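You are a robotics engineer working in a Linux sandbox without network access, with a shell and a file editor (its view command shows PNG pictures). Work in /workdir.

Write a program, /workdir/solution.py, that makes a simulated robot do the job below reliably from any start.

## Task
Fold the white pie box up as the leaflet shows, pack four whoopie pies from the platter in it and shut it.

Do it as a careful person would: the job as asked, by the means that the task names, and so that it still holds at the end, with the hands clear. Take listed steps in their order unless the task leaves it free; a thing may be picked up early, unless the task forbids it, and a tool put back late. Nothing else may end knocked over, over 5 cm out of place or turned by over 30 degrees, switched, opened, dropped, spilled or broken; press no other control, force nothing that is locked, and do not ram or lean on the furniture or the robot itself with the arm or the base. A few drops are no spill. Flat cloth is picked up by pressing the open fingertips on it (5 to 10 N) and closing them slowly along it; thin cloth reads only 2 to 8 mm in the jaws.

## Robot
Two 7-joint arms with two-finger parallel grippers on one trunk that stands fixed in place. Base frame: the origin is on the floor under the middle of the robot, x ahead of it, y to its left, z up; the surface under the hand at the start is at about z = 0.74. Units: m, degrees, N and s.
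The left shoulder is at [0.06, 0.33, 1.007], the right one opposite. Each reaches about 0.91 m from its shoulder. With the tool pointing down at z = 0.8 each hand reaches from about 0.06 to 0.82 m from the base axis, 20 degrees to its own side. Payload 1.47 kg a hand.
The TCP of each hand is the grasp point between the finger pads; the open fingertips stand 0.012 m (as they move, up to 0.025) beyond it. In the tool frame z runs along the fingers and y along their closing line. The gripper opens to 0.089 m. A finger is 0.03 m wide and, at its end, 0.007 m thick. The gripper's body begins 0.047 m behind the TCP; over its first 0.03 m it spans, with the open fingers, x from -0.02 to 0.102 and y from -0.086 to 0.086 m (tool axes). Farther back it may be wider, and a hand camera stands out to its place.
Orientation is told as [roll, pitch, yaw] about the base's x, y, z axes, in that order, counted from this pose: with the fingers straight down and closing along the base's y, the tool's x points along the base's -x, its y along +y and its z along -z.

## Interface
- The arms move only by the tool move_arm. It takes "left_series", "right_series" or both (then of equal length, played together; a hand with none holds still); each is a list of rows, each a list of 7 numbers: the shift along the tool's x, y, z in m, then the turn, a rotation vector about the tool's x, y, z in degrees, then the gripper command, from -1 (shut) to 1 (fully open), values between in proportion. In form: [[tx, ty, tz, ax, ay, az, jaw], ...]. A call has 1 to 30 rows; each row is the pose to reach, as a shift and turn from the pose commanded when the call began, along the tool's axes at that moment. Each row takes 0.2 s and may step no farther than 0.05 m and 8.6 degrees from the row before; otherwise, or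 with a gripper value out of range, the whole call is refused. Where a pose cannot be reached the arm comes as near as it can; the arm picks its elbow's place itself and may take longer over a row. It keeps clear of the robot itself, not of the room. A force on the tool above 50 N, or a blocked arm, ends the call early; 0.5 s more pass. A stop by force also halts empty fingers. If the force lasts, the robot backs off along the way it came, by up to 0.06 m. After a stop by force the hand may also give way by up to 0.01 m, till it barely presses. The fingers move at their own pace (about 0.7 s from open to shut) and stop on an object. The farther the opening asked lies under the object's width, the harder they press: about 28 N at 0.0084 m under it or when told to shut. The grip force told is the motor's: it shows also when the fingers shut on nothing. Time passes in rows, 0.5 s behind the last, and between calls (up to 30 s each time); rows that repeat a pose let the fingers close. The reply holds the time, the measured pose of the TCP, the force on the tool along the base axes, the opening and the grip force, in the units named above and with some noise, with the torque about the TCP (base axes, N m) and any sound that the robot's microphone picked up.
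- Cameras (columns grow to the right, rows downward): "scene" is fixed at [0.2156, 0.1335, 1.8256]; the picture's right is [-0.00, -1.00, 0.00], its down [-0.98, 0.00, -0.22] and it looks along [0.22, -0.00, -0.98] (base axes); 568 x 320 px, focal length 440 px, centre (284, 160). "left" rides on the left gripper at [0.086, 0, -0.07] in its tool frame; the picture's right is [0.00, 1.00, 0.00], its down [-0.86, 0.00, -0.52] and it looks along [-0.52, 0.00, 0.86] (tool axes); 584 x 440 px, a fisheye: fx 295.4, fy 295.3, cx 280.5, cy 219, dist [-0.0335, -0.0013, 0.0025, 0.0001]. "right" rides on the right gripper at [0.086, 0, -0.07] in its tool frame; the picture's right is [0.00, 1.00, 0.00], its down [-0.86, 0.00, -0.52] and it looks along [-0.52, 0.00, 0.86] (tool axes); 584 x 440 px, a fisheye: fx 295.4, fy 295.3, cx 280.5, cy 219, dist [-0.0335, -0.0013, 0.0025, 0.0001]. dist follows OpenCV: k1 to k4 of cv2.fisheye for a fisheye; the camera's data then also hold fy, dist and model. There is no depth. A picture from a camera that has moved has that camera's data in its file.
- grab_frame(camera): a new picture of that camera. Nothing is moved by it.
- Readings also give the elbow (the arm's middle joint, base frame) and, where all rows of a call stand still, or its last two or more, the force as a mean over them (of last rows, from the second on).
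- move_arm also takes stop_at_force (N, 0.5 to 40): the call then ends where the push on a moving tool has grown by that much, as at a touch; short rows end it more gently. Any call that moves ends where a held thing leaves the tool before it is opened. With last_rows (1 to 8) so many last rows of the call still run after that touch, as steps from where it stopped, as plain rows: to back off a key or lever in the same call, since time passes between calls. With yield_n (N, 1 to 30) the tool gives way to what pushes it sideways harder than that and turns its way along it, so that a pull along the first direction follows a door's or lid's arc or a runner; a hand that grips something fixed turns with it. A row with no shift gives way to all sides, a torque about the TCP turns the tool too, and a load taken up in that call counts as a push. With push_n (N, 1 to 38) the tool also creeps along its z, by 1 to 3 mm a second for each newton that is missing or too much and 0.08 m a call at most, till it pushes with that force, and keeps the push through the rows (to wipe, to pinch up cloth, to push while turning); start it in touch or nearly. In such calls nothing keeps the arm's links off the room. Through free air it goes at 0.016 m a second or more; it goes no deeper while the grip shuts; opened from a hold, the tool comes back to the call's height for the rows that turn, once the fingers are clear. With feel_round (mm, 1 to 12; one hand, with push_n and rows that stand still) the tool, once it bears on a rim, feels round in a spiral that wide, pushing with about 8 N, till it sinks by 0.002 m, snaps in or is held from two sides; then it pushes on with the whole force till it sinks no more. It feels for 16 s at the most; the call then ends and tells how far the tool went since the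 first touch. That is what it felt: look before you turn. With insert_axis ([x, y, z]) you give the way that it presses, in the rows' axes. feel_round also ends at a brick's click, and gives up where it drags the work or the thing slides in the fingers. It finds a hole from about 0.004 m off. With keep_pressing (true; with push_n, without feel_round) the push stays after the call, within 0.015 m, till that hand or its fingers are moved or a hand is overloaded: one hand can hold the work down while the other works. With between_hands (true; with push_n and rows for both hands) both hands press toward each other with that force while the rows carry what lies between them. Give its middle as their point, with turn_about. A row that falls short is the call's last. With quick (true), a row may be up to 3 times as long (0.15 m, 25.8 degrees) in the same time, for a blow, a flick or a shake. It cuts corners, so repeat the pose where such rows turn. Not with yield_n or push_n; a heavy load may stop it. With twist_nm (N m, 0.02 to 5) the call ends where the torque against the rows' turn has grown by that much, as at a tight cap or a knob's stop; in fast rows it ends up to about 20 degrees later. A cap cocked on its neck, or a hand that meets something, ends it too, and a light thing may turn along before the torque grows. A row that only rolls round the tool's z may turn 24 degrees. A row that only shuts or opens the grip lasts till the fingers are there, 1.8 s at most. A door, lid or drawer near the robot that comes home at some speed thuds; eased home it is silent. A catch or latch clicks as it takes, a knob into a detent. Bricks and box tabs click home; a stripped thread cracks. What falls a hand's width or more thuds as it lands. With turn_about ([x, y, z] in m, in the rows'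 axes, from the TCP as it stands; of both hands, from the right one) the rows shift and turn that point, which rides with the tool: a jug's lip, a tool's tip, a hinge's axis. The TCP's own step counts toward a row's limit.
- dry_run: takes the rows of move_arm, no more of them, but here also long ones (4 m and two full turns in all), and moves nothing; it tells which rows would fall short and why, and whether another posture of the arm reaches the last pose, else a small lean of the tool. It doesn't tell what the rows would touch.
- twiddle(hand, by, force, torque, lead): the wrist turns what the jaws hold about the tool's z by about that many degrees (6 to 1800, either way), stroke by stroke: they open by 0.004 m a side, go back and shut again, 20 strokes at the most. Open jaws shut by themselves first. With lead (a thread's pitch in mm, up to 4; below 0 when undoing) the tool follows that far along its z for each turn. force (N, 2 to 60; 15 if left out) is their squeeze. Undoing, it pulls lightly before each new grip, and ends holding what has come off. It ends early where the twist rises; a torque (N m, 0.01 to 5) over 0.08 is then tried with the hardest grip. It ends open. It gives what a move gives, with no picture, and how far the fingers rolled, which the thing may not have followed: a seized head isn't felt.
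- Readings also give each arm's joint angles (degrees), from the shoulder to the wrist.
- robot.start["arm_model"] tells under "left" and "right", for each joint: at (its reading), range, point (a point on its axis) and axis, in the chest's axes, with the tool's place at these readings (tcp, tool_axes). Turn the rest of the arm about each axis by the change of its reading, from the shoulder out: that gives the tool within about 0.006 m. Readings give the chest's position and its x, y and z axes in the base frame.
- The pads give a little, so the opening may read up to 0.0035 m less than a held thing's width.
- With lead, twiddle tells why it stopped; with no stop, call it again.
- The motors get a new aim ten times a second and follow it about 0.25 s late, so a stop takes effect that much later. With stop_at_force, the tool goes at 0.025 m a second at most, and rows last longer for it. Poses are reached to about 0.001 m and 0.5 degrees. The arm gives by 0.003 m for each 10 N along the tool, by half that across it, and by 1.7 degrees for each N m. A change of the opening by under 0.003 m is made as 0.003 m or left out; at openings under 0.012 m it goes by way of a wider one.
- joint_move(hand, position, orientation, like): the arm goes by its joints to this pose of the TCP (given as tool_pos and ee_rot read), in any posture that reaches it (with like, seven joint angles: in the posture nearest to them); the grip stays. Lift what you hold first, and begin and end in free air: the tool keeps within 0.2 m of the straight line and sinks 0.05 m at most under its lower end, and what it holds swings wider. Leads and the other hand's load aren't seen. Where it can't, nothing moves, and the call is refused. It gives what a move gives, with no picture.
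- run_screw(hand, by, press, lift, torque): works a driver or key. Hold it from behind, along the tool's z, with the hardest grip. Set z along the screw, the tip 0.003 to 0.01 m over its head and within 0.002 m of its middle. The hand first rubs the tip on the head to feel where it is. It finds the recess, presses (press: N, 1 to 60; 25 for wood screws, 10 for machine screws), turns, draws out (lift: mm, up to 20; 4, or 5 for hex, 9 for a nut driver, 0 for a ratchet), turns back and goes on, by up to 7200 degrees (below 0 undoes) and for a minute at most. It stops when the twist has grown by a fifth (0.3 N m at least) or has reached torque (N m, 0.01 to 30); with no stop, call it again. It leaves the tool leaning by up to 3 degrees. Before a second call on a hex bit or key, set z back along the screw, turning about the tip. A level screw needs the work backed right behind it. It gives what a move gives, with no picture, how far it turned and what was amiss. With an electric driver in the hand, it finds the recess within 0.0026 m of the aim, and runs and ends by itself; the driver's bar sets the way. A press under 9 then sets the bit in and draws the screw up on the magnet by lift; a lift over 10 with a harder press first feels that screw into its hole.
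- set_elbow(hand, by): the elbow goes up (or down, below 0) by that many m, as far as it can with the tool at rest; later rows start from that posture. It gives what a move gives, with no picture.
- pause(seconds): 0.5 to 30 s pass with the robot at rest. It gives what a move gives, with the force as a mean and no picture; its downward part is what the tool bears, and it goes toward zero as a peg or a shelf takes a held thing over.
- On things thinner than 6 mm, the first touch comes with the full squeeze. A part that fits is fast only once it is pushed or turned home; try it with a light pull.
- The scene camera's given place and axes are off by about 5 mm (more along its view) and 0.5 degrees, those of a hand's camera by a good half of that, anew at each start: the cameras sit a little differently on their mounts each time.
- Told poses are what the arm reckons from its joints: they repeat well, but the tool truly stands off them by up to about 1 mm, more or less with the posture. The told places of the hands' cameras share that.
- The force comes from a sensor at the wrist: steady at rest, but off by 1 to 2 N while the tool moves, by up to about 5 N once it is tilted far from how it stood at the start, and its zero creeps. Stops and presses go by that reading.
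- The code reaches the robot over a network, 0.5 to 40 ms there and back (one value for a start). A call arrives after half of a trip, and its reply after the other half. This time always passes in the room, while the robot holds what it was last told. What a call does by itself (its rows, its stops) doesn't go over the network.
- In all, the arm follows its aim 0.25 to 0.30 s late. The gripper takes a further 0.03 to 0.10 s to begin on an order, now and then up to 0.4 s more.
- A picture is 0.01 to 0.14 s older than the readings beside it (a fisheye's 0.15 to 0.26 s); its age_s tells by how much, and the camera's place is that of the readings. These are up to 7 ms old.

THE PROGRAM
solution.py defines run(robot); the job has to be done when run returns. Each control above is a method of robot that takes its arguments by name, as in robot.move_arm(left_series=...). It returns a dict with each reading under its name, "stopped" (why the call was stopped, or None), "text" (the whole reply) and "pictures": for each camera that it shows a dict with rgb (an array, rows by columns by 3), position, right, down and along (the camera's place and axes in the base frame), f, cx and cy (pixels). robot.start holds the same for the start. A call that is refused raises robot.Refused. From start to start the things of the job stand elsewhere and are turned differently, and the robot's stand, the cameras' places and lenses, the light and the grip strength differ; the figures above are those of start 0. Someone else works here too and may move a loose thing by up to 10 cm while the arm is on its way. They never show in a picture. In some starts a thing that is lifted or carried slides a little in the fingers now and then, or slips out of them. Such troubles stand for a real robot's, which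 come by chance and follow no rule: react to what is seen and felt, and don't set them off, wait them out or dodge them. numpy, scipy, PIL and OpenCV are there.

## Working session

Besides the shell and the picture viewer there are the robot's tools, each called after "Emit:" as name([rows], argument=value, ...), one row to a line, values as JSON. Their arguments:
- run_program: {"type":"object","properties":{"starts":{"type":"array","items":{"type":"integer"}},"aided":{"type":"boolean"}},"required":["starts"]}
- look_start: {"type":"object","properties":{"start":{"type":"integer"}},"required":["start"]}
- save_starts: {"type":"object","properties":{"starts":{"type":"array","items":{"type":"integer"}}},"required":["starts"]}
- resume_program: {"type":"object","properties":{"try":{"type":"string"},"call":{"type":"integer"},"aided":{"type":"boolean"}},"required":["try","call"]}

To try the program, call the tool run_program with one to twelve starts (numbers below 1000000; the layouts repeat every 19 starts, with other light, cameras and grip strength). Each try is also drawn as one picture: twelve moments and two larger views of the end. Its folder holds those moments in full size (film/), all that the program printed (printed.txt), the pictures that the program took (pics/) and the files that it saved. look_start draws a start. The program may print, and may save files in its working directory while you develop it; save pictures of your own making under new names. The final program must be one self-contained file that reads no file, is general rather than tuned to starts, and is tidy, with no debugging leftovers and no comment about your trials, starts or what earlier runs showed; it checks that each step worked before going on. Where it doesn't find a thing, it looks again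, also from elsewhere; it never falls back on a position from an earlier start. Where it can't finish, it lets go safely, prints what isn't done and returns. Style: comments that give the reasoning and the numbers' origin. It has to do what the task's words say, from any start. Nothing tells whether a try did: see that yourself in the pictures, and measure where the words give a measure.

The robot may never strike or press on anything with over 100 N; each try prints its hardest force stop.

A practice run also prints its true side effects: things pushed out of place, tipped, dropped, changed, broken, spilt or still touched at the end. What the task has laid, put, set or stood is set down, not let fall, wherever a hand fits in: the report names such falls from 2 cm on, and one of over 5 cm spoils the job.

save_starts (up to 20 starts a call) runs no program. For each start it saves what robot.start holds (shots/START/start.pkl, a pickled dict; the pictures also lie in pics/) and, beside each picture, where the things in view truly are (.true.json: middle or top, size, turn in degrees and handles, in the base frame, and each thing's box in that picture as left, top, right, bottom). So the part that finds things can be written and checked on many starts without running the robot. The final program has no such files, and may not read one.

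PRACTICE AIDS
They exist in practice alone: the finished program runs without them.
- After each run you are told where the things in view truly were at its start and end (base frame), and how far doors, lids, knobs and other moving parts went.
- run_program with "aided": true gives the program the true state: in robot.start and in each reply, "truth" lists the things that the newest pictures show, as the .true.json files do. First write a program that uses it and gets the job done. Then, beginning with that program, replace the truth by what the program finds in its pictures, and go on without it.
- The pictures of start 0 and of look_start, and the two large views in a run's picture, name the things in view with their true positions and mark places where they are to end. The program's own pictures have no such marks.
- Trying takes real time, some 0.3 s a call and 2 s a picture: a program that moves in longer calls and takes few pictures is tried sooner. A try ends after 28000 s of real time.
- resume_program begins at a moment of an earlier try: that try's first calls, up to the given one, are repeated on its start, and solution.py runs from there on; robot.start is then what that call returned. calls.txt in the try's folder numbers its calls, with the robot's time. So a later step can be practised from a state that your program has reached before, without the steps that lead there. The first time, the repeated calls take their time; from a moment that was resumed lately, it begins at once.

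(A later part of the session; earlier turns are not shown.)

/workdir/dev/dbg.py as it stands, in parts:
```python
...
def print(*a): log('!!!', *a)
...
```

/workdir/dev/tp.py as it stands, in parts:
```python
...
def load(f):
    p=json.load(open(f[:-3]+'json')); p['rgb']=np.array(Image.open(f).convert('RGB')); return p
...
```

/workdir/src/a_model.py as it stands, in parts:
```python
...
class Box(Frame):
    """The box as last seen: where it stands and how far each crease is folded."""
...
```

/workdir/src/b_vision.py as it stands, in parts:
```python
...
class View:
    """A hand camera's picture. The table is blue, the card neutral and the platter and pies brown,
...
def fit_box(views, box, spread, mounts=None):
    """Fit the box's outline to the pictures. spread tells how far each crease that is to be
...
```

```bash
cd /workdir; for r in 060_start53 060_start55 060_start54 051_start39 051_start40 050_start33 050_start36; do echo $r; grep -E "squeeze|unpinch:[0-9]+<roll|roll_front:11(69|73)|lock_front|click" runs/$r/log.txt | grep -v LOOK | tail -14 | sed -E 's/ j7 [-0-9]+ e[0-9]+//g; s/<[a-z_]+:[0-9]+//' | cut -c1-230; done
```

```text
060_start53
     #135 t234 squeeze:1126 | l [92.2 35.4 22.7] F[0.  3.  0.8] w3.2 g25.2 | r [  0.6 -90.7  12.2] F[ 0.5 -2.7 -0.1] w16.3 g16.9 {'near side': 88.3, 'Z': 743.0}
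     #136 t235 squeeze:1126 | l [92.4 35.9 22. ] F[0.5 2.7 0.2] w3.2 g24.6 | r [  0.8 -90.6  10. ] F[ 0.2 -3.2  2.1] w16.1 g17.2 {'inner wall': 98.3, 'wall top': 73.1, 'Y': 236.0}
     #137 t237 squeeze:1126 | l [92.5 38.  21.7] F[0.9 4.8 0.2] w3.2 g24.8 | r [  1.1 -91.5   9.3] F[-0.1 -5.3  4.4] w9.2 g16.7 {'inner wall': 109.5, 'wall top': 70.6, 'Y': 238.0}
     #138 t239 roll_front:1169 | l [92.1 34.9 22.1] F[0.9 0.8 0.9] w2.9 g24.8 | r [  0.3 -89.6   8.1] F[ 0.2 -1.1  1.1] w39.6 g0.0 {'inner wall': 102.2, 'wall top': 76.8, 'Y': 234.0}
     #139 t240 unpinch:1002 | l [91.8 35.3 22. ] F[ 0.6 -0.   0. ] w36.0 g0.0 
     #140 t242 roll_front:1173 | l [ 60.4 119.9 140.2] F[ 0.5 -0.4 -0.1] w36.0 g0.1 | r [  0.6 -89.   80.3] F[ 0.7  0.  -0.1] w39.6 g0.1 
     #141 t243 lock_front:1180 | r [ -0.1 -91.4  79.8] F[0.3 0.3 0.4] w0.0 g22.3 
     #142 t244 lock_front:1181 | r [ -0.3 -91.   64.4] F[0.2 0.4 0.3] w0.0 g22.9 
   >> 143 ['heard: click, click']
     #143 t246 lock_front:1182 | r [ -0.2 -90.7  55.2] F[ 0.2 -0.5  1. ] w0.0 g22.4 {'wall top': 80.7, 'inner wall': 98.4}
     #144 t248 lock_front:1182 | r [ -0.3 -91.1  54.2] F[ 0.8  2.2 22.7] w0.0 g22.6 {'wall top': 84.9, 'inner wall': 94.3}
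     #145 t252 lock_front:1183 | r [ -0.3 -91.1  53.7] F[ 1.   2.5 22.3] w0.0 g22.5 {'wall top': 90.3, 'inner wall': 88.9}
     #146 t254 lock_front:1184 | r [ -0.6 -92.7  56.1] F[ 0.6 -0.1  0.1] w0.0 g22.8 
     #147 t254 lock_front:1185 | r [  0.1 -92.3  79.9] F[-0.2 -0.1  0. ] w0.0 g22.4 
060_start55
     #151 t259 squeeze:1126 | l [91.2 35.9 22.5] F[-0.9  2.5  2. ] w2.9 g23.1 | r [  0.1 -92.8  11.5] F[ 1.  -2.3 -1.7] w9.6 g21.9 
     #152 t260 squeeze:1126 | l [91.3 36.1 21.8] F[-0.8  2.5  1. ] w3.1 g23.1 | r [  0.2 -92.6   9.3] F[ 0.5 -2.   0.5] w9.6 g21.0 {'wall top': 71.3}
     #153 t262 squeeze:1126 | l [91.3 35.8 21.7] F[-0.5  2.5 -0.2] w3.1 g22.9 | r [  0.3 -92.8   9. ] F[ 0.1 -1.9  2.8] w9.1 g21.0 {'Z': 741.0}
     #154 t263 roll_front:1169 | l [91.3 35.1 22. ] F[0.4 0.4 1. ] w2.9 g22.5 | r [  0.4 -93.    8. ] F[ 0.1 -0.2  0.7] w40.3 g0.0 {'inner wall': 103.8, 'wall top': 75.2, 'Y': 259.0}
     #155 t264 unpinch:1002 | l [91.3 35.2 22.2] F[0.2 0.4 0.5] w36.0 g0.1 
     #156 t266 roll_front:1173 | l [ 60.4 120.8 140.5] F[-0.4 -0.1 -0.1] w36.0 g0.0 | r [  0.1 -92.6  80.2] F[0.2 0.1 0.3] w40.3 g0.1 
     #157 t268 lock_front:1180 | r [  0.  -91.3  79.5] F[0.3 0.  0.3] w0.0 g18.9 
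     #158 t269 lock_front:1181 | r [ -0.7 -91.4  64.6] F[0.1 0.  0.6] w0.0 g19.1 
     #159 t271 lock_front:1182 | r [  0.2 -91.3  54.8] F[-0.1 -0.1  0.8] w0.0 g18.8 {'wall top': 79.3, 'inner wall': 99.7}
   >> 160 ['heard: click, click']
     #160 t273 lock_front:1182 | r [  0.2 -91.2  53.8] F[ 0.8  1.4 24.4] w0.0 g20.3 {'wall top': 83.9, 'inner wall': 95.2}
     #161 t276 lock_front:1183 | r [  0.2 -91.2  53.5] F[ 0.7  1.5 24.4] w0.0 g20.3 {'wall top': 87.5, 'inner wall': 91.7}
     #162 t278 lock_front:1184 | r [ -0.2 -92.   56.9] F[0.2 0.1 0.2] w0.0 g19.0 
     #163 t279 lock_front:1185 | r [ -0.5 -93.4  80. ] F[0.4 0.  0.3] w0.0 g18.8 
060_start54
     #188 t313 squeeze:1126 | l [91.6 34.5 24. ] F[-1.2  1.4  3.4] w3.1 g25.0 | r [ -0.7 -93.8  10.5] F[ 0.9 -1.3 -4.3] w9.1 g24.3 {'wall top': 71.6, 'Z': 745.0}
     #189 t314 squeeze:1126 | l [91.5 34.8 23.1] F[-0.3  1.4  2.3] w3.1 g25.4 | r [ -0.5 -93.8   8.5] F[ 0.2 -1.2 -3. ] w9.1 g24.1 {'Z': 743.0}
     #190 t316 squeeze:1126 | l [91.6 35.5 22.2] F[0.4 1.2 1.2] w3.1 g25.2 | r [  0.1 -93.4   6.9] F[-0.3 -1.  -1.7] w9.1 g24.1 
     #191 t317 roll_front:1169 | l [91.6 35.3 22. ] F[0.1 0.1 0.5] w2.9 g24.7 | r [  0.  -93.3   8.1] F[ 0.   0.1 -0.4] w40.3 g0.1 {'inner wall': 104.6, 'wall top': 74.3}
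     #192 t319 unpinch:1002 | l [91.6 35.4 22.2] F[-0.1  0.  -0.2] w35.9 g0.0 
     #193 t320 roll_front:1173 | l [ 59.6 119.8 140.1] F[ 0.   0.1 -0.3] w35.9 g0.0 | r [ -0.  -93.6  80.4] F[ 0.1  0.3 -0.2] w40.3 g0.1 
     #194 t322 lock_front:1180 | r [  0.1 -91.9  80. ] F[ 0.3  0.3 -0.1] w0.0 g20.8 
     #195 t323 lock_front:1181 | r [ -0.3 -91.9  64.5] F[0.1 0.3 0.1] w0.0 g21.1 
     #196 t325 lock_front:1182 | r [ -0.2 -91.9  54.4] F[0.1 0.5 0.1] w0.0 g20.7 {'wall top': 78.2, 'inner wall': 100.8}
   >> 197 ['heard: click, click']
     #197 t327 lock_front:1182 | r [ -0.2 -91.2  53.6] F[ 2.4  2.5 23.4] w0.0 g21.6 {'wall top': 82.8, 'inner wall': 96.3}
     #198 t331 lock_front:1183 | r [ -0.2 -91.2  53.4] F[ 2.4  2.5 23.3] w0.0 g21.9 {'wall top': 85.2, 'inner wall': 94.0}
     #199 t332 lock_front:1184 | r [ -1.  -91.6  56.6] F[ 0.3  0.2 -0.2] w0.0 g21.3 {'Y': 248.0}
     #200 t333 lock_front:1185 | r [ -1.2 -92.1  79.6] F[ 0.4  0.2 -0.2] w0.0 g20.4 
051_start39
     #134 t225 squeeze:1104 | l [92.  35.8 23.3] F[-0.5  3.2  3.5] w3.2 g18.7 | r [  0.5 -87.5  14.7] F[ 0.1 -2.  -3.1] w19.2 g17.7 {'inner wall': 87.5, 'wall top': 80.0, 'Z': 745.0}
     #135 t226 squeeze:1104 | l [91.4 35.  24. ] F[-1.4  2.8  5.1] w2.8 g18.3 | r [  0.1 -88.6  17.6] F[ 0.8 -1.5 -3.7] w17.8 g15.0 {'inner wall': 91.8, 'wall top': 77.3, 'back wall': 2.2, 'Z': 747.0}
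     #136 t228 squeeze:1104 | l [91.4 34.9 22.7] F[-0.8  1.9  3.3] w3.2 g19.0 | r [  0.5 -88.9  12. ] F[ 0.7 -0.2  0.6] w17.5 g14.4 {'Z': 743.0}
     #137 t230 squeeze:1104 | l [91.5 35.4 21.6] F[0.4 1.3 0.8] w3.2 g19.5 | r [  0.5 -90.7   9.5] F[-0.2 -1.6  3.4] w11.9 g15.4 {'inner wall': 107.0, 'wall top': 69.8, 'back wall': 0.0, 'Z': 741.0}
     #138 t231 squeeze:1104 | l [91.6 35.4 21.6] F[-0.1  2.9  0.5] w3.2 g18.8 | r [  0.2 -91.9   9.2] F[ 0.4 -0.3  5.4] w9.1 g19.1 {'wall top': 71.6}
     #140 t235 unpinch:982 | l [91.6 34.9 22.1] F[-0.5  1.1  0.6] w36.0 g0.1 
     #142 t238 lock_front:1153 | r [ -0.5 -92.4  80. ] F[ 0.2  0.2 -0.2] w0.0 g16.0 
     #143 t239 lock_front:1154 | r [ -0.8 -91.9  63.9] F[0.2 0.3 0. ] w0.0 g15.9 
   >> 144 ['heard: click, click']
     #144 t241 lock_front:1155 | r [ -0.7 -92.   55.3] F[0.1 0.2 0.1] w0.0 g15.9 {'wall top': 80.6, 'inner wall': 98.4}
     #145 t243 lock_front:1156 | r [ -0.3 -91.3  54.2] F[ 1.8  2.5 22.9] w0.0 g15.7 {'wall top': 86.8, 'inner wall': 92.4}
     #146 t247 lock_front:1157 | r [ -0.3 -91.4  54.1] F[ 1.7  2.7 22.7] w0.0 g15.9 
     #147 t248 lock_front:1158 | r [ -0.1 -92.5  57.5] F[ 0.2  0.2 -0.3] w0.0 g15.8 
     #148 t249 lock_front:1159 | r [ -0.1 -91.7  80.3] F[0.  0.3 0.1] w0.0 g15.6 
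051_start40
     #133 t226 squeeze:1104 | l [91.7 35.  23.7] F[-1.2  1.9  3.2] w3.1 g24.6 | r [  0.3 -88.1  14.1] F[ 1.4 -1.7 -4.1] w18.3 g20.9 {'inner wall': 89.6, 'wall top': 78.7}
     #134 t228 squeeze:1104 | l [91.9 35.7 23.8] F[-1.4  2.   4.3] w3.1 g25.4 | r [ -0.1 -90.4  16.1] F[ 1.8 -1.9 -4.9] w12.1 g27.6 {'inner wall': 106.8, 'wall top': 70.1, 'Z': 746.0}
     #135 t229 squeeze:1104 | l [91.8 35.8 22.4] F[-0.8  1.8  1.9] w3.1 g24.7 | r [  0.4 -91.8  12. ] F[ 1.5 -1.8 -1.7] w9.6 g21.2 {'inner wall': 109.4, 'Z': 743.0}
     #136 t231 squeeze:1104 | l [91.5 35.3 21.6] F[-0.5  0.7  0.9] w3.1 g24.7 | r [  0.3 -92.7  10. ] F[1.5 0.6 1.1] w9.6 g21.2 
     #137 t232 squeeze:1104 | l [91.5 35.4 21.6] F[-0.8 -0.1  0.5] w3.1 g24.7 | r [  0.5 -92.7   9.8] F[ 0.2 -0.9  5.4] w9.3 g21.2 {'Z': 741.0}
     #139 t236 unpinch:982 | l [91.7 35.3 21.9] F[0.8 0.1 0. ] w36.0 g0.1 
     #141 t239 lock_front:1153 | r [ -0.  -92.   80.2] F[-0.1  0.  -0.3] w0.0 g20.1 
     #142 t240 lock_front:1154 | r [ -0.3 -91.7  64. ] F[ 0.   0.  -0.3] w0.0 g20.1 
     #143 t242 lock_front:1155 | r [ -0.1 -91.8  54.8] F[-0.1  0.2  0.2] w0.0 g20.0 {'wall top': 77.5, 'inner wall': 101.5}
   >> 144 ['heard: click, click']
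     #144 t243 lock_front:1156 | r [ -0.1 -91.2  53.8] F[ 1.9  2.5 22.6] w0.0 g21.9 {'wall top': 83.9, 'inner wall': 95.2}
     #145 t247 lock_front:1157 | r [ -0.1 -91.2  53.5] F[ 2.1  2.6 22.4] w0.0 g22.4 {'wall top': 86.5, 'inner wall': 92.7}
     #146 t249 lock_front:1158 | r [ -0.7 -91.5  55.9] F[-0.  -0.1 -0.8] w0.0 g20.2 
     #147 t249 lock_front:1159 | r [  0.3 -92.   80.1] F[ 0.2 -0.3  0.2] w0.0 g19.9 
050_start33
     #134 t227 squeeze:1103 | l [92.5 36.2 23.6] F[-1.4  3.1  2.7] w3.2 g24.9 | r [  0.4 -89.5  13.8] F[ 1.  -3.  -3.2] w14.3 g23.7 {'inner wall': 102.3, 'wall top': 71.4, 'Y': 261.0, 'Z': 745.0}
     #135 t229 squeeze:1103 | l [91.8 34.5 24.6] F[-2.1  2.   4.8] w3.2 g25.2 | r [ -0.1 -92.7  16.2] F[ 1.9 -1.9 -5.3] w11.9 g18.0 {'inner wall': 107.0, 'Y': 259.0}
     #136 t230 squeeze:1103 | l [91.4 35.3 22.2] F[-1.1  2.2  1.7] w3.2 g24.9 | r [  0.1 -93.3  11.9] F[ 1.  -2.3 -1.8] w9.1 g28.6 {'inner wall': 109.5, 'Z': 743.0}
     #137 t232 squeeze:1103 | l [91.9 35.6 21.8] F[-0.6  1.8  0.3] w3.2 g24.5 | r [  0.6 -93.5   9.5] F[ 0.5 -1.5  0.4] w9.1 g27.5 
     #138 t233 squeeze:1103 | l [92.1 35.5 21.9] F[-0.3  1.8 -0.3] w3.2 g24.5 | r [  0.8 -93.7   9.2] F[-0.5 -2.1  3.6] w9.1 g28.1 
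     #140 t236 unpinch:981 | l [91.9 35.4 22.1] F[-0.3 -0.1  0.1] w36.0 g0.1 
     #142 t239 lock_front:1152 | r [ -0.  -91.5  79.7] F[ 0.5 -0.   0.1] w0.0 g20.8 
     #143 t240 lock_front:1153 | r [ -0.1 -92.2  63.6] F[ 0.6 -0.2 -0.1] w0.0 g21.1 
   >> 144 ['heard: click, click']
     #144 t241 lock_front:1154 | r [ -0.  -91.5  55.4] F[ 0.2  0.1 -0.1] w0.0 g21.1 {'wall top': 80.6, 'inner wall': 98.5}
     #145 t243 lock_front:1155 | r [  0.1 -91.4  54.7] F[ 1.4  1.9 24.9] w0.0 g21.7 {'wall top': 83.5, 'inner wall': 95.6}
     #146 t247 lock_front:1156 | r [  0.1 -91.5  54.4] F[ 1.6  2.2 24.4] w0.0 g22.5 {'wall top': 86.9, 'inner wall': 92.3}
     #147 t248 lock_front:1157 | r [ -0.2 -92.2  57.6] F[0.6 0.2 0. ] w0.0 g21.1 
     #148 t249 lock_front:1158 | r [ -0.6 -91.9  80.3] F[ 0.4  0.5 -0.1] w0.0 g20.7 
050_start36
     #149 t243 squeeze:1103 | l [91.8 35.8 22. ] F[ 0.1 -0.7  2.1] w3.2 g19.5 | r [  0.6 -88.1   9.7] F[0.6 0.1 3.9] w17.2 g14.8 {'Z': 741.0}
     #150 t245 squeeze:1103 | l [91.7 36.2 22. ] F[0.7 0.2 2. ] w3.2 g19.9 | r [  0.5 -90.5   9.6] F[-0.5 -3.1  6.5] w11.2 g16.6 {'inner wall': 108.1, 'wall top': 69.8}
     #151 t246 squeeze:1103 | l [91.2 34.8 22.8] F[-1.3  0.1  3.8] w3.2 g20.1 | r [  0.3 -92.9  11.5] F[ 0.8  0.1 -1.1] w9.2 g13.1 
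     #152 t248 squeeze:1103 | l [91.3 35.  22.3] F[-0.5  0.   2.8] w3.2 g20.2 | r [  0.3 -92.7  10. ] F[ 0.6 -0.8  0.4] w9.2 g12.9 
     #153 t249 squeeze:1103 | l [91.3 35.  22.2] F[-0.2 -0.1  2.4] w3.2 g19.6 | r [  0.3 -92.7   9.7] F[-0.1 -1.4  3.2] w9.2 g12.4 {'wall top': 71.5}
     #155 t252 unpinch:981 | l [91.6 35.1 22.6] F[-0.1 -0.1  0.2] w36.0 g0.0 
     #157 t255 lock_front:1152 | r [  0.  -91.6  80. ] F[-0.3 -0.2  0. ] w0.0 g18.7 
     #158 t256 lock_front:1153 | r [ -0.  -90.9  64.5] F[-0.2 -0.3  0.1] w0.0 g18.2 
   >> 159 ['heard: click, click']
     #159 t258 lock_front:1154 | r [  0.2 -91.6  55.4] F[-0.2 -0.   0.2] w0.0 g18.8 {'wall top': 80.8, 'inner wall': 98.3}
     #160 t260 lock_front:1155 | r [  0.4 -91.4  54.4] F[ 1.4  2.3 23.2] w0.0 g17.1 {'wall top': 84.3, 'inner wall': 94.9}
     #161 t264 lock_front:1156 | r [  0.4 -91.4  54.2] F[ 1.3  2.4 23.2] w0.0 g17.1 {'wall top': 86.5, 'inner wall': 92.7}
     #162 t265 lock_front:1157 | r [ -0.5 -92.2  57.7] F[-0.2  0.1  0. ] w0.0 g18.5 
     #163 t266 lock_front:1158 | r [  0.  -92.4  80.5] F[-0.1 -0.   0.3] w0.0 g18.5 
```

```bash
cd /workdir; ls dev | tr '\n' ' '; sed -n 1,40p dev/replay.py 2>/dev/null; cat dev/sub.py; cat show.sh
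```

```text
aided.py arm.py dbg.py e1.py e2.py e3.py ends.py g1.py g2.py g3.py g4.py ground42.py kin.py lib0.py lib1.py r.py r0.py reach.py reach2.py s1.py s2.py solution_052.py src_052 src_055 sub.py tp.py tv.py x0.py x1.py x2.py x3.py x4.py x5.py x6.py def sub(path, old, new):
    s = open(path).read()
    assert s.count(old) == 1, (path, old, s.count(old))
    open(path, 'w').write(s.replace(old, new))
A, B, C, D, J = ('src/' + n for n in 'a_model.py b_vision.py c_ground.py d_arms.py e_job.py'.split())
#!/bin/bash
# compact view of a run's log
for d in "$@"; do echo "== $d held:$(grep -c 'held thing' $d/log.txt) $(grep '^END' $d/log.txt | cut -c1-16) picks:$(grep -c '== pack_pie' $d/log.txt)"; grep -E '!!!|>>|Traceback|Error' $d/log.txt | grep -vE 'heard: click(, click)?.\]|held thing|holds four' | cut -c1-200; done
```

```bash
cd /workdir; cat dev/tv.py | head -50; cat > /tmp/h.py <<'E'
import sys,glob,pickle,json,numpy as np
from PIL import Image
src=''.join(open(f).read() for f in sorted(glob.glob('src/*.py')))
exec(src)
np.set_printoptions(suppress=True,precision=1)
for d in sorted(glob.glob('runs/0[56]*_start*')):
    try: V=pickle.load(open(d+'/views.pkl','rb'))
    except Exception: continue
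    if not V or V[0][0]>10: continue
    P=sorted(f for f in glob.glob(d+'/pics/*.json') if not f.split('/')[-1].startswith('000'))
    if len(P)<4: continue
    views=[]
    for f in P[:4]:
        j=json.load(open(f)); j['rgb']=np.array(Image.open(f[:-5]+'.png').convert('RGB'))
        hand='left' if 'left' in f else 'right'
        views.append(View(hand,j,np.zeros(6)))
    t=V[3][5]
    if t is None: continue
    out=[]
    for hand in (L,R):
        m={hand:np.zeros(6)}
        b,q=fit_box([v for v in views if v.hand==hand],Box(*t),{},m)
        out.append((hand[0],b.place-t,m[hand],round(q,2)))
    print(d[5:],*out)
E
python /tmp/h.py
```

```text
import sys,json,time,glob; sys.path.insert(0,'/workdir')
exec(open('/workdir/src/a_model.py').read()+open('/workdir/src/b_vision.py').read())
import tools
from PIL import Image
np.set_printoptions(suppress=True,precision=2,linewidth=200)
def draw(v,box,s=2):
    im=cv2.resize(v.picture['rgb'],None,fx=s,fy=s,interpolation=cv2.INTER_CUBIC)
    ends,blend,at,al,out=v.rim(box)
    for p in v.pixels(np.c_[at,np.full(len(at),TABLE)]): cv2.circle(im,tuple(np.round((p+.5)*s-.5).astype(int).tolist()),1,(255,0,0),-1)
    e=v.edges(box,3)
    for p in e.target: cv2.circle(im,tuple(np.round((p+.5)*s-.5).astype(int).tolist()),1,(0,255,0),-1)
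    return im[::-1,::-1]
050_start27 ('l', array([-0.4,  0.6, -0. ]), array([ 0.7, -1.4,  0.9, -0.1,  0.1,  0.1]), np.float64(0.83)) ('r', array([ 0.3,  1.2, -0.2]), array([-2.2,  2.5, -1.8,  0.3,  0.2,  0.1]), np.float64(0.83))
050_start29 ('l', array([0.4, 0.1, 0.1]), array([-1.8,  1.5,  0.4, -0.1, -0. , -0.1]), np.float64(1.0)) ('r', array([0.8, 2. , 0.1]), array([ 0.4,  2.2,  2.4,  0. , -0.1, -0. ]), np.float64(1.0))
050_start32 ('l', array([-2.5,  0.6, -0.1]), array([-1.3, -0.3, -0.9, -0.3,  0.2,  0.1]), np.float64(1.0)) ('r', array([-0.6,  1.9, -0.1]), array([ 0.4, -0.2, -1.8,  0.3, -0.3, -0.2]), np.float64(1.0))
050_start33 ('l', array([0.1, 0.6, 0.2]), array([-0.9,  1.4,  0.4,  0. ,  0.1, -0. ]), np.float64(0.87)) ('r', array([-1.5,  0.2,  0.4]), array([2.1, 0.4, 1.5, 0. , 0.2, 0.2]), np.float64(0.92))
050_start36 ('l', array([-0.7,  0.1, -0.1]), array([ 0.1,  0.1,  0.1,  0.2, -0.1, -0.1]), np.float64(1.0)) ('r', array([ 1.2,  0.7, -0. ]), array([-1.8,  0.3, -1.6,  0.1, -0. , -0.1]), np.float64(1.0))
050_start38 ('l', array([-1.5,  0.8,  0.1]), array([ 0.8,  0.8,  0.4, -0.2,  0. ,  0. ]), np.float64(1.0)) ('r', array([ 1.7,  1.7, -0.5]), array([-0.5,  0.1,  0.4, -0. ,  0.1,  0. ]), np.float64(1.0))
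051_start27 ('l', array([-0.2,  0.7, -0. ]), array([ 0.8, -1.5,  1. , -0.1,  0.1,  0.1]), np.float64(0.83)) ('r', array([ 0.6,  1.3, -0.2]), array([-2.2,  2.5, -1.9,  0.3,  0.2,  0. ]), np.float64(0.83))
051_start39 ('l', array([1.4, 1.2, 0.2]), array([ 3. , -2.3,  1.5, -0.3, -0.2, -0. ]), np.float64(1.0)) ('r', array([-1.2,  0.7, -0.1]), array([-1. , -1.1, -2.4,  0.2, -0.4, -0.2]), np.float64(1.0))
051_start40 ('l', array([-1. ,  1.6,  0.3]), array([ 0.6,  0.8, -1.3, -0.1, -0.2, -0.1]), np.float64(0.92)) ('r', array([-0. ,  1.2, -0. ]), array([ 1. ,  2.3, -2.9,  0.2,  0. ,  0. ]), np.float64(0.96))
051_start41 ('l', array([-1.6,  2.1, -0.3]), array([ 0.3,  0.7,  5. , -0.1, -0.1, -0.1]), np.float64(1.0)) ('r', array([ 1.3,  0.9, -0.5]), array([-1.7, -2.5,  5.5, -0.1, -0.1, -0.1]), np.float64(1.0))
053_start39 ('l', array([-3.4,  5.4, -1.4]), array([-0. ,  1.9, -8. ,  0.1,  0. ,  0. ]), np.float64(0.29)) ('r', array([-13.2,   1.6,  -2.9]), array([-0. ,  1. , -4.3,  0. , -0.1, -0.1]), np.float64(0.26))
054_start39 ('l', array([-6.1, 25. ,  0.3]), array([-0. , -0.1,  0.5, -0. ,  0. ,  0. ]), np.float64(0.28)) ('r', array([-13.2,  -5.9,  -1.6]), array([-0. ,  0.4, -1.6,  0. , -0. , -0. ]), np.float64(0.1))
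055_start39 ('l', array([-5.5, -0.6, -2.7]), array([-0. , -0.4,  1.8, -0.1,  0. ,  0. ]), np.float64(0.44)) ('r', array([-14.2,  11.4,  -3. ]), array([ 6.2,  1.5, -5.4,  0. , -0.4, -0.1]), np.float64(0.23))
056_start39 ('l', array([-7.3,  7.4,  0.7]), array([ 0. ,  0.4, -1.6, -0. ,  0. ,  0. ]), np.float64(0.25)) ('r', array([-14.8, -56.1,  -0.9]), array([ 0.5,  0.8, -3.1,  0. , -0.1, -0.1]), np.float64(0.16))
057_start39 ('l', array([-7.1,  7.5,  0.4]), array([ 0. ,  0.3, -1.3, -0. ,  0. ,  0. ]), np.float64(0.25)) ('r', array([-15.6, -63.3,  -1.7]), array([ 0.5,  0.5, -2.2,  0. , -0.1, -0.1]), np.float64(0.15))
058_start39 ('l', array([-8.2, 11.1,  0.8]), array([-0. , -0.3,  1.3, -0. ,  0. ,  0. ]), np.float64(0.27)) ('r', array([-13. , -17.5,  -0.6]), array([ 2.6,  1.6, -6.5,  0.1, -0.3, -0.2]), np.float64(0.15))
059_start39 ('l', array([-5.5,  2.2, -1.8]), array([-0. ,  0.9, -3.9, -0. ,  0. ,  0. ]), np.float64(0.25)) ('r', array([-14.8,  -1.5,  -2.9]), array([-0. ,  0.8, -3.5,  0. , -0.1, -0. ]), np.float64(0.26))
060_start52 ('l', array([ 0.5,  0.4, -0.1]), array([-1.6, -0.9,  0.4, -0. , -0.1, -0.1]), np.float64(0.86)) ('r', array([ 0.1,  0.2, -0. ]), array([-0.9,  0.6,  4. ,  0. ,  0.1,  0. ]), np.float64(0.89))
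060_start53 ('l', array([0.1, 1.9, 0. ]), array([-1.9,  0.1,  5.6, -0.4, -0. , -0.1]), np.float64(1.0)) ('r', array([1.2, 1.6, 0.1]), array([ 1.1, -1.1, -1.5, -0. ,  0.3,  0.2]), np.float64(1.0))
060_start54 ('l', array([-1.7, -0.4, -0.1]), array([-2. ,  1.8, -0.2, -0.2,  0.1, -0. ]), np.float64(1.0)) ('r', array([-0.5,  0.9, -0. ]), array([-0.2, -2.1,  4.1, -0.4,  0.3,  0.2]), np.float64(1.0))
060_start55 ('l', array([-1.3,  1.4, -0.1]), array([ 1.8,  3.5, -3.4,  0.1, -0.2, -0.1]), np.float64(1.0)) ('r', array([ 1.8, -0. , -0.3]), array([ 0.9, -0.3, -2.9, -0.1,  0.1,  0.1]), np.float64(1.0))
```

```bash
cd /workdir; for r in 060_start53 060_start54 060_start55 059_start39; do echo $r; awk '/== lift_lid/{p=1} /== crease_wing/{p=0} p' runs/$r/log.txt | sed -E 's/ j7 [-0-9]+ e[0-9]+//g; s/<[a-z_]+:[0-9]+//' | cut -c1-250; done
```

```text
060_start53
== lift_lid call 182
     #183 t309 lift_lid:1199 | l [  1.8 179.9 254.3] F[ 0.4  0.2 -0.7] w88.8 g0.0 
     #184 t310 lift_lid:1199 | l [  2.2 180.  254.6] F[ 1.1 -0.1 -0.4] w88.8 g0.1 
     #185 t313 hover:796 | l [ -1.1 399.3  80.4] F[ 0.7 -0.  -0.4] w40.0 g0.1 
   confirm q 0.88 [-1.6 -1.9 -0.2]
     #187 t314 land:801 | l [ -1.6 399.1   9.4] F[ 0.6 -0.1 -0.2] w40.0 g0.1 
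     #188 t316 land:802 | l [ -1.5 399.2  -0.1] F[ 0.5 -0.   0.2] w40.0 g0.1 
     #189 t318 hold:984 | r [-14.5  14.9  90.3] F[ 0.8 -0.1 -0.4] w0.0 g22.8 
     #190 t319 hold:986 | r [-15.2  15.1  10.7] F[ 0.6 -0.  -0.3] w0.0 g23.0 
     #191 t321 hold:987 | r [-15.5  15.2   5.9] F[0.8 0.2 0.3] w0.0 g23.0 
     #192 t322 hold:987 | r [-15.4  15.3   4.7] F[ 1.5  0.5 15.6] w0.0 g22.5 
     #193 t324 play:812 | l [ -0.7 389.   -0. ] F[0.  4.5 2.8] w40.4 g0.1 | r [-15.4  15.3   4.7] F[ 1.7 -2.2 15.5] w0.0 g22.4 
     #194 t330 play:812 | l [  0.7 365.3 101.6] F[1.  7.8 2.8] w40.0 g0.6 | r [-15.5  15.1   4.7] F[ 0.7 -1.8 15.7] w0.0 g22.5 {'flap': 2.6, 'back wall': 7.5}
     #195 t332 play:812 | l [ -0.5 267.3 191.1] F[ 0.6  1.2 -0.1] w40.0 g0.4 | r [-15.6  15.    4.7] F[ 0.2 -0.6 16.8] w0.0 g23.1 {'back wall': 9.7}
     #196 t334 play:812 | l [  0.2 348.8 128.5] F[ 0.3  0.1 -0.3] w40.0 g0.0 | r [-15.6  15.    4.7] F[-0.2 -1.  17.1] w0.0 g22.5 
     #197 t335 leave:845 | l [  0.1 398.2 185.6] F[ 0.9  0.4 -0.3] w40.0 g0.1 | r [-15.6  15.    4.7] F[ 0.5 -0.1 16.4] w0.0 g22.7 {'back wall': -0.0}
#204 LOOK q 0.99 [408.6 170.    0.5] err [1.6 1.  0.5] {'wall top': (94, 89.3), 'inner wall': (94, 89.9), 'back wall': (0, None), 'lid': (16, 15.4)} clicks 2 t343 [(-10, -272, 26), (-102, -275, 26), (-99, -361, 26), (-7, -358, 26)] J [  23  -27  -22 
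== raise_lid call 204
     #205 t346 raise_lid:1219 | l [  2.5 180.7 254.2] F[ 0.4  0.1 -0.3] w88.8 g0.0 {'lid': 15.4}
     #206 t347 hold:984 | r [-9.3 14.9 90.4] F[ 0.5  0.2 -0.3] w0.0 g22.3 
   confirm q 1.00 [ 1.6 -1.6 -0.1]
     #208 t349 hold:986 | r [-10.1  15.5  10.8] F[ 0.7 -0.  -0.4] w0.0 g22.6 
     #209 t350 hold:987 | r [-10.1  15.1   5.9] F[0.9 0.4 0. ] w0.0 g22.5 
     #210 t352 hold:987 | r [-10.1  15.1   4.5] F[ 1.8  2.7 14.9] w0.0 g22.3 
     #211 t354 raise_lid:1221 | l [ -1.1 380.6  80.9] F[ 0.3 -0.   0.1] w43.7 g0.1 | r [-10.1  14.8   4.5] F[ 1.6  2.2 15.3] w0.0 g22.5 
     #212 t356 raise_lid:1222 | l [ -0.1 307.1  47.4] F[ 0.5 -0.  -0.1] w43.7 g0.0 | r [-10.1  14.8   4.5] F[ 1.7  2.5 15.2] w0.0 g22.9 
     #213 t357 pinch:991 | l [  0.1 308.2  46.9] F[ 0.4  0.1 -0.1] w19.6 g0.2 | r [-10.1  14.8   4.5] F[ 1.5  2.  15.5] w0.0 g22.8 
     #214 t359 pinch:992 | l [  0.  308.   48.2] F[-0.3  1.4  2.2] w4.3 g25.7 | r [-10.1  14.8   4.5] F[ 1.6  2.1 15.3] w0.0 g22.4 {'flap': 8.0}
     #215 t365 raise_lid:1225 | l [ -0.3  50.5 212.9] F[-4.7  1.6 -2.9] w3.2 g24.6 | r [-9.9 14.4  4.5] F[ 1.9  0.6 16.3] w0.0 g22.4 {'flap': -1.5, 'back wall': 81.2, 'lid': 26.4, 'near back ear': 88.9, 'Y': 168.0}
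     #216 t368 raise_lid:1228 | l [ -0.  296.1  89.5] F[0.3 1.4 0.2] w2.9 g24.8 | r [-10.1  14.1   4.5] F[ 1.4  0.1 16.8] w0.0 g22.5 {'lid': 9.2, 'near back ear': 82.7}
     #217 t370 unpinch:1002 | l [  0.1 295.   88.8] F[ 0.4  0.2 -0.1] w36.0 g0.2 | r [-10.1  14.1   4.5] F[ 1.3  0.2 16.7] w0.0 g22.7 {'lid': 12.0}
     #218 t371 raise_lid:1230 | l [ -0.1 367.4 123.3] F[ 0.6 -0.  -0.1] w43.9 g0.0 | r [-10.1  14.1   4.5] F[ 1.5 -0.2 16.7] w0.0 g22.6 
#224 LOOK q 0.96 [408.5 168.8   0.6] err [1.5 0.8 0.6] {'wall top': (94, 89.2), 'inner wall': (94, 90.0), 'back wall': (19, None), 'lid': (12, 12.3)} clicks 2 t378 [(-10, -271, 26), (-102, -274, 26), (-99, -360, 26), (-7, -357, 26)] J [  27  -28  -25
060_start54
== lift_lid call 235
     #236 t389 lift_lid:1199 | l [ -0.5 180.1 254.6] F[-0.3  0.2 -0.2] w88.9 g0.1 
     #237 t390 lift_lid:1199 | l [ -0.6 180.1 254.5] F[-0.3  0.5 -0.2] w88.9 g0.1 
     #238 t392 hover:796 | l [ -1.1 397.5  78.6] F[-0.3  0.4 -0.1] w40.3 g0.0 
   confirm q 0.90 [ 0.8 -2.7  0. ]
     #240 t394 land:801 | l [ -0.8 397.1   7.8] F[-0.2  0.4 -0.1] w40.3 g0.1 
     #241 t395 land:802 | l [ -0.4 397.4   0.2] F[-0.4  0.5  0.1] w40.3 g0.1 
     #242 t397 hold:984 | r [-14.4  13.5  89.7] F[0.4 0.8 1.1] w0.0 g22.4 
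     #243 t398 hold:986 | r [-14.6  13.6  11.1] F[1.  0.8 1.2] w0.0 g22.5 
     #244 t400 hold:987 | r [-14.   13.8   5. ] F[0.7 1.  1.6] w0.0 g22.6 
     #245 t402 hold:987 | r [-14.2  13.6   3.6] F[ 2.   2.8 16.1] w0.0 g22.0 
     #246 t403 play:812 | l [ -0.6 389.9   0.1] F[0.2 6.9 2.2] w40.3 g0.1 | r [-14.2  13.6   3.5] F[ 2.3 -0.4 16.6] w0.0 g22.8 
     #247 t410 play:812 | l [  0.2 366.8 101.2] F[0.7 7.5 1.7] w40.3 g0.2 | r [-14.6  13.2   3.5] F[ 0.5 -1.3 17.7] w0.0 g22.7 {'flap': 2.5, 'back wall': 8.0}
     #248 t412 play:812 | l [ -1.  270.4 192.1] F[-0.3  1.8  0.3] w40.3 g0.1 | r [-14.7  13.1   3.5] F[ 2.   0.7 16.6] w0.0 g22.7 
     #249 t414 play:812 | l [ -0.8 351.  129.1] F[-0.5  0.9 -0.5] w40.3 g0.0 | r [-14.7  13.1   3.6] F[ 1.3  1.1 16.9] w0.0 g22.5 
     #250 t415 leave:845 | l [ -0.2 400.6 185.2] F[-0.4  0.4 -0.7] w40.3 g0.1 | r [-14.7  13.1   3.6] F[ 1.8  2.4 15.8] w0.0 g22.3 {'back wall': -0.0}
   jm 255 right t424 [  48.    7.   -2.  102.    0.   71. -134.] elbow 1.2911 err [-0.1 -0.4 -0.2]
#258 LOOK q 0.91 [413.5 128.4   0.2] err [-0.5 -0.6  0.2] {'wall top': (80, 84.6), 'back wall': (0, None), 'lid': (16, 15.4), 'far back ear': (78, 83.7)} clicks 2 t424 [(81, -275, 26), (-31, -331, 26), (1, -244, 26), (49, -361, 26)] J [  11  -24   -7
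== raise_lid call 258
     #259 t427 raise_lid:1219 | l [  1.9 183.9 256.6] F[ 0.   0.5 -0.1] w88.9 g0.0 {'lid': 15.4, 'Y': 129.0}
     #260 t429 hold:984 | r [-10.1  15.3  90.4] F[0.1 1.2 0.9] w0.0 g22.3 
   confirm q 0.82 [1.5 0.5 0.3]
     #262 t430 hold:986 | r [-10.3  14.6  10.8] F[0.6 0.8 0.9] w0.0 g22.6 
     #263 t432 hold:987 | r [-10.   15.    4.9] F[0.1 1.  1.7] w0.0 g22.3 
     #264 t433 hold:987 | r [-10.1  14.9   3.4] F[ 0.4  0.9 17.3] w0.0 g22.7 
     #265 t436 raise_lid:1221 | l [ -0.2 381.9  81.5] F[ 0.   0.2 -0.2] w43.7 g0.1 | r [-10.1  14.9   3.4] F[ 0.5  0.9 17.7] w0.0 g23.0 
     #266 t438 raise_lid:1222 | l [ -0.5 308.8  48.8] F[ 0.   0.4 -0.2] w43.7 g0.1 | r [-10.1  14.9   3.4] F[ 0.4  0.6 17.6] w0.0 g22.4 
     #267 t439 pinch:991 | l [ -0.6 309.2  48.4] F[ 0.   0.4 -0.3] w19.5 g0.1 | r [-10.1  14.9   3.4] F[ 0.4  0.7 17.5] w0.0 g22.1 
     #268 t441 pinch:992 | l [ -0.7 309.   49.7] F[-1.9  1.6  2.3] w4.4 g26.2 | r [-10.1  14.9   3.4] F[ 0.6  0.8 17.4] w0.0 g22.6 {'flap': 7.2, 'lid': 17.2}
     #269 t447 raise_lid:1225 | l [ -0.   53.3 215.3] F[-1.   2.9 -9.2] w3.1 g25.3 | r [-9.2 14.4  3.8] F[ 1.1  0.8 18.3] w0.0 g22.9 {'flap': -0.2, 'back wall': 87.7, 'near back ear': 89.4}
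     #270 t450 raise_lid:1228 | l [  0.4 297.6  92.6] F[ 0.5 -4.  -2.2] w3.1 g25.2 | r [-10.1  15.2   3.7] F[ 0.6  1.3 18. ] w0.0 g22.4 {'lid': 3.8, 'near back ear': 84.8}
     #271 t452 unpinch:1002 | l [  0.7 297.9  92.4] F[-0.2 -0.6 -0.5] w35.9 g0.1 | r [-10.   15.5   3.7] F[ 1.2  2.4 17. ] w0.0 g23.1 {'lid': 8.4}
     #272 t453 raise_lid:1230 | l [ -0.6 369.5 123.9] F[-0.2  0.1 -0.1] w43.9 g0.1 | r [-10.   15.5   3.7] F[ 1.6  2.4 16.6] w0.0 g22.5 {'back wall': 21.5}
   jm 276 right t461 [  47.    6.   -1.  103.   -0.   71. -134.] elbow 1.2921 err [-0.3  0.1 -0. ]
#279 LOOK q 0.8 [413.9 129.6  -0.1] err [-1.1 -0.4 -0.1] {'wall top': (80, 84.6), 'back wall': (21, None), 'lid': (10, 9.2)} clicks 2 t462 [(83, -275, 26), (-29, -333, 26), (2, -246, 26), (51, -361, 26)] J [  18  -24  -13  133   -5   71 -137] [  47  
060_start55
== lift_lid call 199
     #200 t339 lift_lid:1199 | l [  0.8 180.8 254.3] F[-0.2 -0.1  0.1] w88.3 g0.0 
     #201 t340 lift_lid:1199 | l [  0.6 180.6 255. ] F[-0.5  0.  -0.2] w88.3 g0.1 
     #202 t342 hover:796 | l [ -0.5 399.3  79.7] F[-0.1  0.5  0.3] w39.6 g0.0 
   confirm q 0.85 [-0.5 -1.2 -0.1]
     #204 t344 land:801 | l [  0.2 399.3   8.9] F[-0.4 -0.1  0.2] w39.6 g0.1 
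     #205 t346 land:802 | l [  0.8 399.4  -0.1] F[-0.1  0.1  0.5] w39.6 g0.2 
     #206 t348 hold:984 | r [-14.8  14.6  89.3] F[ 0.4  0.4 -0.2] w0.0 g20.9 
     #207 t349 hold:986 | r [-15.5  14.2  10.7] F[0.7 0.2 0. ] w0.0 g21.3 
     #208 t350 hold:987 | r [-15.8  14.9   5.4] F[-0.1  0.8  1.2] w0.0 g20.6 
     #209 t352 hold:987 | r [-15.3  14.2   3.9] F[ 1.5  3.6 15.3] w0.0 g21.0 
     #210 t354 play:812 | l [ -1.5 390.2  -0.1] F[-0.1  6.8  2.8] w39.6 g0.1 | r [-15.3  14.2   3.9] F[ 1.2 -1.1 15.8] w0.0 g21.3 
     #211 t360 play:812 | l [ -0.9 367.  100.9] F[1.1 7.2 2.7] w39.6 g0.3 | r [-15.6  13.8   3.9] F[ 0.3 -0.1 16. ] w0.0 g21.2 {'flap': 2.5, 'back wall': 8.3}
     #212 t362 play:812 | l [ -1.4 269.7 190.8] F[-0.2  0.8  0. ] w39.6 g0.3 | r [-15.6  13.7   3.9] F[-0.2 -0.4 17.5] w0.0 g20.8 
     #213 t364 play:812 | l [ -1.5 350.5 128.1] F[-0.1  0.3  0.2] w39.6 g0.0 | r [-15.6  13.7   3.9] F[-1.1  0.7 17.5] w0.0 g21.2 
     #214 t365 leave:845 | l [ -2.  399.6 184.6] F[-0.2  0.4  0. ] w39.6 g0.0 | r [-15.6  13.7   3.9] F[ 0.   1.6 16.5] w0.0 g20.8 {'back wall': -0.0}
#221 LOOK q 0.99 [477.3 128.2   0.3] err [0.3 0.2 0.3] {'back wall': (1, None), 'lid': (15, 15.8)} clicks 2 t374 [(91, -291, 26), (94, -205, 26), (183, -293, 26), (186, -207, 26)] J [  18  -12  -14  123   -3   69 -140] [  12   20   36   89  -12   76 
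== raise_lid call 221
     #222 t377 raise_lid:1219 | l [  0.6 182.4 254.5] F[ 0.1 -0.1  0.4] w88.8 g0.1 {'lid': 15.8, 'Y': 128.0}
     #223 t379 hold:984 | r [-9.5 14.2 89. ] F[ 0.3  0.1 -0.3] w0.0 g19.0 
   confirm q 0.99 [ 3.  -1.9  0.2]
     #225 t380 hold:986 | r [-9.8 14.2 10.1] F[ 0.6  0.4 -0.2] w0.0 g18.5 
     #226 t382 hold:987 | r [-9.8 13.6  5.5] F[0.7 0.4 0.1] w0.0 g18.5 
     #227 t383 hold:987 | r [-9.7 13.8  3.8] F[ 1.7  1.3 15.8] w0.0 g18.0 
     #228 t386 raise_lid:1221 | l [ -0.8 381.5  82.3] F[0.1 0.6 0.7] w43.9 g0.0 | r [-9.8 13.7  3.8] F[ 2.   1.6 15.7] w0.0 g18.0 
     #229 t388 raise_lid:1222 | l [ -1.1 307.9  48.7] F[0.4 0.6 0.6] w43.9 g0.1 | r [-9.8 13.7  3.8] F[ 1.7  1.  16.1] w0.0 g18.6 
     #230 t389 pinch:991 | l [ -1.5 309.1  47.9] F[0.2 0.6 0.6] w19.9 g0.1 | r [-9.8 13.7  3.8] F[ 1.7  1.2 16. ] w0.0 g18.7 
     #231 t390 pinch:992 | l [ -1.1 308.8  49.6] F[0.4 1.3 3.1] w4.3 g24.5 | r [-9.8 13.7  3.8] F[ 1.8  1.2 15.9] w0.0 g18.8 {'flap': 7.5}
     #232 t397 raise_lid:1225 | l [ -2.8  51.6 212.7] F[-4.2  1.8 -3.2] w3.1 g23.2 | r [-9.6 13.8  3.8] F[ 1.8  1.5 16.3] w0.0 g18.2 {'flap': -1.2, 'back wall': 84.3, 'lid': 23.2, 'near back ear': 89.2}
     #233 t400 raise_lid:1228 | l [ -0.8 297.7  90.3] F[2.3 2.8 1.2] w3.1 g23.2 | r [-10.1  13.4   3.8] F[ 0.2  0.4 17.2] w0.0 g17.6 {'lid': 10.0, 'near back ear': 83.2}
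     #234 t402 unpinch:1002 | l [ -1.5 296.6  89.5] F[0.5 1.  0.6] w36.0 g0.1 | r [-10.1  13.3   3.8] F[ 0.3  0.7 17.1] w0.0 g18.2 {'lid': 12.4}
     #235 t402 raise_lid:1230 | l [ -1.6 368.4 123.9] F[ 0.   0.2 -0.1] w43.9 g0.1 | r [-10.1  13.3   3.8] F[ 0.2 -0.  17.7] w0.0 g18.3 
   jm 239 right t410 [  44.   16.   -3.   91.    1.   73. -139.] elbow 1.275 err [0.2 0.6 0.2]
#242 LOOK q 0.98 [476.8 128.    0.2] err [ 0.8 -0.   0.2] {'back wall': (19, None), 'lid': (12, 12.5)} clicks 2 t411 [(92, -290, 26), (95, -204, 26), (184, -293, 26), (187, -207, 26)] J [  18  -12  -14  123   -3   69 -139] [  44   16   -3   91    1  
059_start39
== lift_lid call 2
     #3 t301 lift_lid:1197 | l [ -0.8 182.7 254.9] F[-0.3 -0.  -0.1] w88.9 g0.1 {'wall top': 87.4, 'inner wall': 91.8, 'front wall': 89.4, 'near front ear': 89.6, 'near back ear': 84.1, 'far back ear': 83.0, 'far side': 89.5, 'near side': 89.1, 'X': 
     #4 t302 lift_lid:1197 | l [ -1.  182.9 254.9] F[-0.9 -0.2  0.1] w88.9 g0.1 
     #5 t304 hover:796 | l [ -1.2 399.5  79.5] F[-0.3 -0.  -0.1] w40.3 g0.0 
     #6 t306 land:801 | l [ -0.9 398.3   8.1] F[-0.5 -0.   0.1] w40.3 g0.0 
     #7 t307 land:802 | l [ -0.4 398.    0.1] F[-0.5 -0.3  0.2] w40.3 g0.0 
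     #8 t309 hold:984 | r [-14.9  14.9  89.7] F[-0.   0.1 -0.4] w0.0 g18.1 
     #9 t310 hold:986 | r [-14.6  15.8  11.1] F[ 0.3  0.  -0.4] w0.0 g18.1 
     #10 t312 hold:987 | r [-15.6  14.6   5.6] F[-0.5  0.1  0.9] w0.0 g18.1 
     #11 t313 hold:987 | r [-15.2  14.7   4.2] F[-0.1  0.5 15.9] w0.0 g17.9 
     #12 t315 play:812 | l [ -0.8 390.7   0.6] F[-0.9  8.6  1.9] w40.3 g0.0 | r [-15.2  14.7   4.1] F[ 1.3 -3.2 16.3] w0.0 g17.7 
     #13 t322 play:812 | l [ -0.1 369.2 102.8] F[0.1 3.3 0.7] w40.3 g0.6 | r [-15.5  14.6   4.1] F[ 1.  -1.6 15.1] w0.0 g18.1 {'flap': 1.9, 'back wall': 11.3}
     #14 t326 play:812 | l [ -0.1 122.4 265.5] F[-0.7 -0.   0. ] w40.3 g0.0 | r [-15.5  14.6   4.2] F[ 0.5 -0.1 16.7] w0.0 g17.6 {'back wall': 4.4, 'lid': 10.7}
     #15 t328 play:812 | l [ -0.6 339.7 160.1] F[-0.7 -0.   0.1] w40.3 g0.0 | r [-15.5  14.7   4.2] F[ 0.1  0.4 16.9] w0.0 g17.7 
     #16 t329 leave:845 | l [ -0.6 400.1 215.8] F[-0.4  0.1  0.2] w40.3 g0.0 | r [-15.5  14.7   4.2] F[ 0.1  0.9 16.5] w0.0 g17.8 
   jm 21 right t337 [  46.    9.   -0.  100.    0.   72. -135.] elbow 1.289 err [ 0.   0.3 -0.1]
#24 LOOK q 0.98 [426.3 129.5  -0.1] err [ 0.3 -0.5 -0.1] {'back wall': (5, None), 'lid': (10, 10.7)} clicks 2 t338 [(96, -240, 26), (133, -361, 26), (53, -315, 26), (176, -286, 26)] J [  21  -22  -16  132   -6   70 -136] [  46    8    0  100    0   7
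== raise_lid call 24
     #25 t340 raise_lid:1217 | l [ -0.7 179.6 255. ] F[-0.4 -0.   0.3] w88.6 g0.0 
     #26 t342 hold:984 | r [-9.6 14.3 90.3] F[ 0.1  0.2 -0.4] w0.0 g17.5 
   confirm q 0.99 [ 0.8 -3.1 -0. ]
     #28 t343 hold:986 | r [-10.3  15.   11.2] F[-0.1  0.6 -0.5] w0.0 g17.8 
     #29 t345 hold:987 | r [-10.   15.2   5.6] F[-0.2  0.3  0.6] w0.0 g17.6 
     #30 t346 hold:987 | r [-9.6 14.9  4.2] F[ 2.   2.  14.6] w0.0 g17.9 
     #31 t349 raise_lid:1219 | l [ -0.1 380.9  85.7] F[-1.1  2.3  0.8] w43.7 g0.2 | r [-9.7 14.8  4.2] F[ 1.9  1.7 14.8] w0.0 g18.4 
     #32 t351 raise_lid:1220 | l [ -0.8 308.6  51.7] F[-1.3  2.2  0.7] w43.7 g0.1 | r [-9.7 14.8  4.2] F[ 1.8  1.8 14.8] w0.0 g17.7 
     #33 t352 pinch:991 | l [ -0.2 307.9  51. ] F[-1.2  2.1  0.7] w19.6 g0.1 | r [-9.8 14.8  4.2] F[ 1.9  1.5 14.8] w0.0 g17.4 
     #34 t353 pinch:992 | l [ -0.4 307.1  51.5] F[-0.8 -0.3  2. ] w4.6 g19.7 | r [-9.8 14.8  4.2] F[ 1.9  1.7 14.8] w0.0 g17.7 {'flap': 6.7, 'lid': 17.4}
     #35 t359 raise_lid:1223 | l [  0.   51.4 213.1] F[-0.9  1.5 -6. ] w3.2 g19.8 | r [-10.8  14.7   4.2] F[-0.1  0.2 16.5] w0.0 g18.0 {'flap': -0.7, 'back wall': 87.2, 'lid': 19.4, 'near back ear': 89.4}
     #36 t362 raise_lid:1226 | l [  0.3 296.8  90.5] F[0.7 3.1 0.5] w2.8 g19.1 | r [-10.3  14.5   4.2] F[ 0.7  0.4 15.7] w0.0 g17.6 {'lid': 6.1, 'near back ear': 84.1}
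     #37 t364 unpinch:1002 | l [  0.1 296.5  90.5] F[-1.2  1.9  0.5] w36.0 g0.0 | r [-10.4  14.5   4.2] F[ 0.3  0.1 16.3] w0.0 g17.8 {'lid': 9.8}
     #38 t365 raise_lid:1228 | l [ -0.4 367.9 123.8] F[-0.9  1.9  0.3] w44.1 g0.0 | r [-10.4  14.5   4.2] F[ 0.5 -0.5 16.2] w0.0 g18.3 {'back wall': 20.2}
   jm 42 right t373 [  47.    9.   -2.  100.    1.   72. -135.] elbow 1.2891 err [ 0.1 -0.3 -0.2]
#45 LOOK q 0.95 [425.3 128.7  -0.3] err [ 0.3 -0.3 -0.3] {'back wall': (21, None), 'lid': (9, 10.0)} clicks 2 t374 [(98, -239, 26), (136, -360, 26), (55, -314, 26), (178, -285, 26)] J [  23  -22  -17  131   -7   71 -135] [  47    9   -2  100    0   7
```

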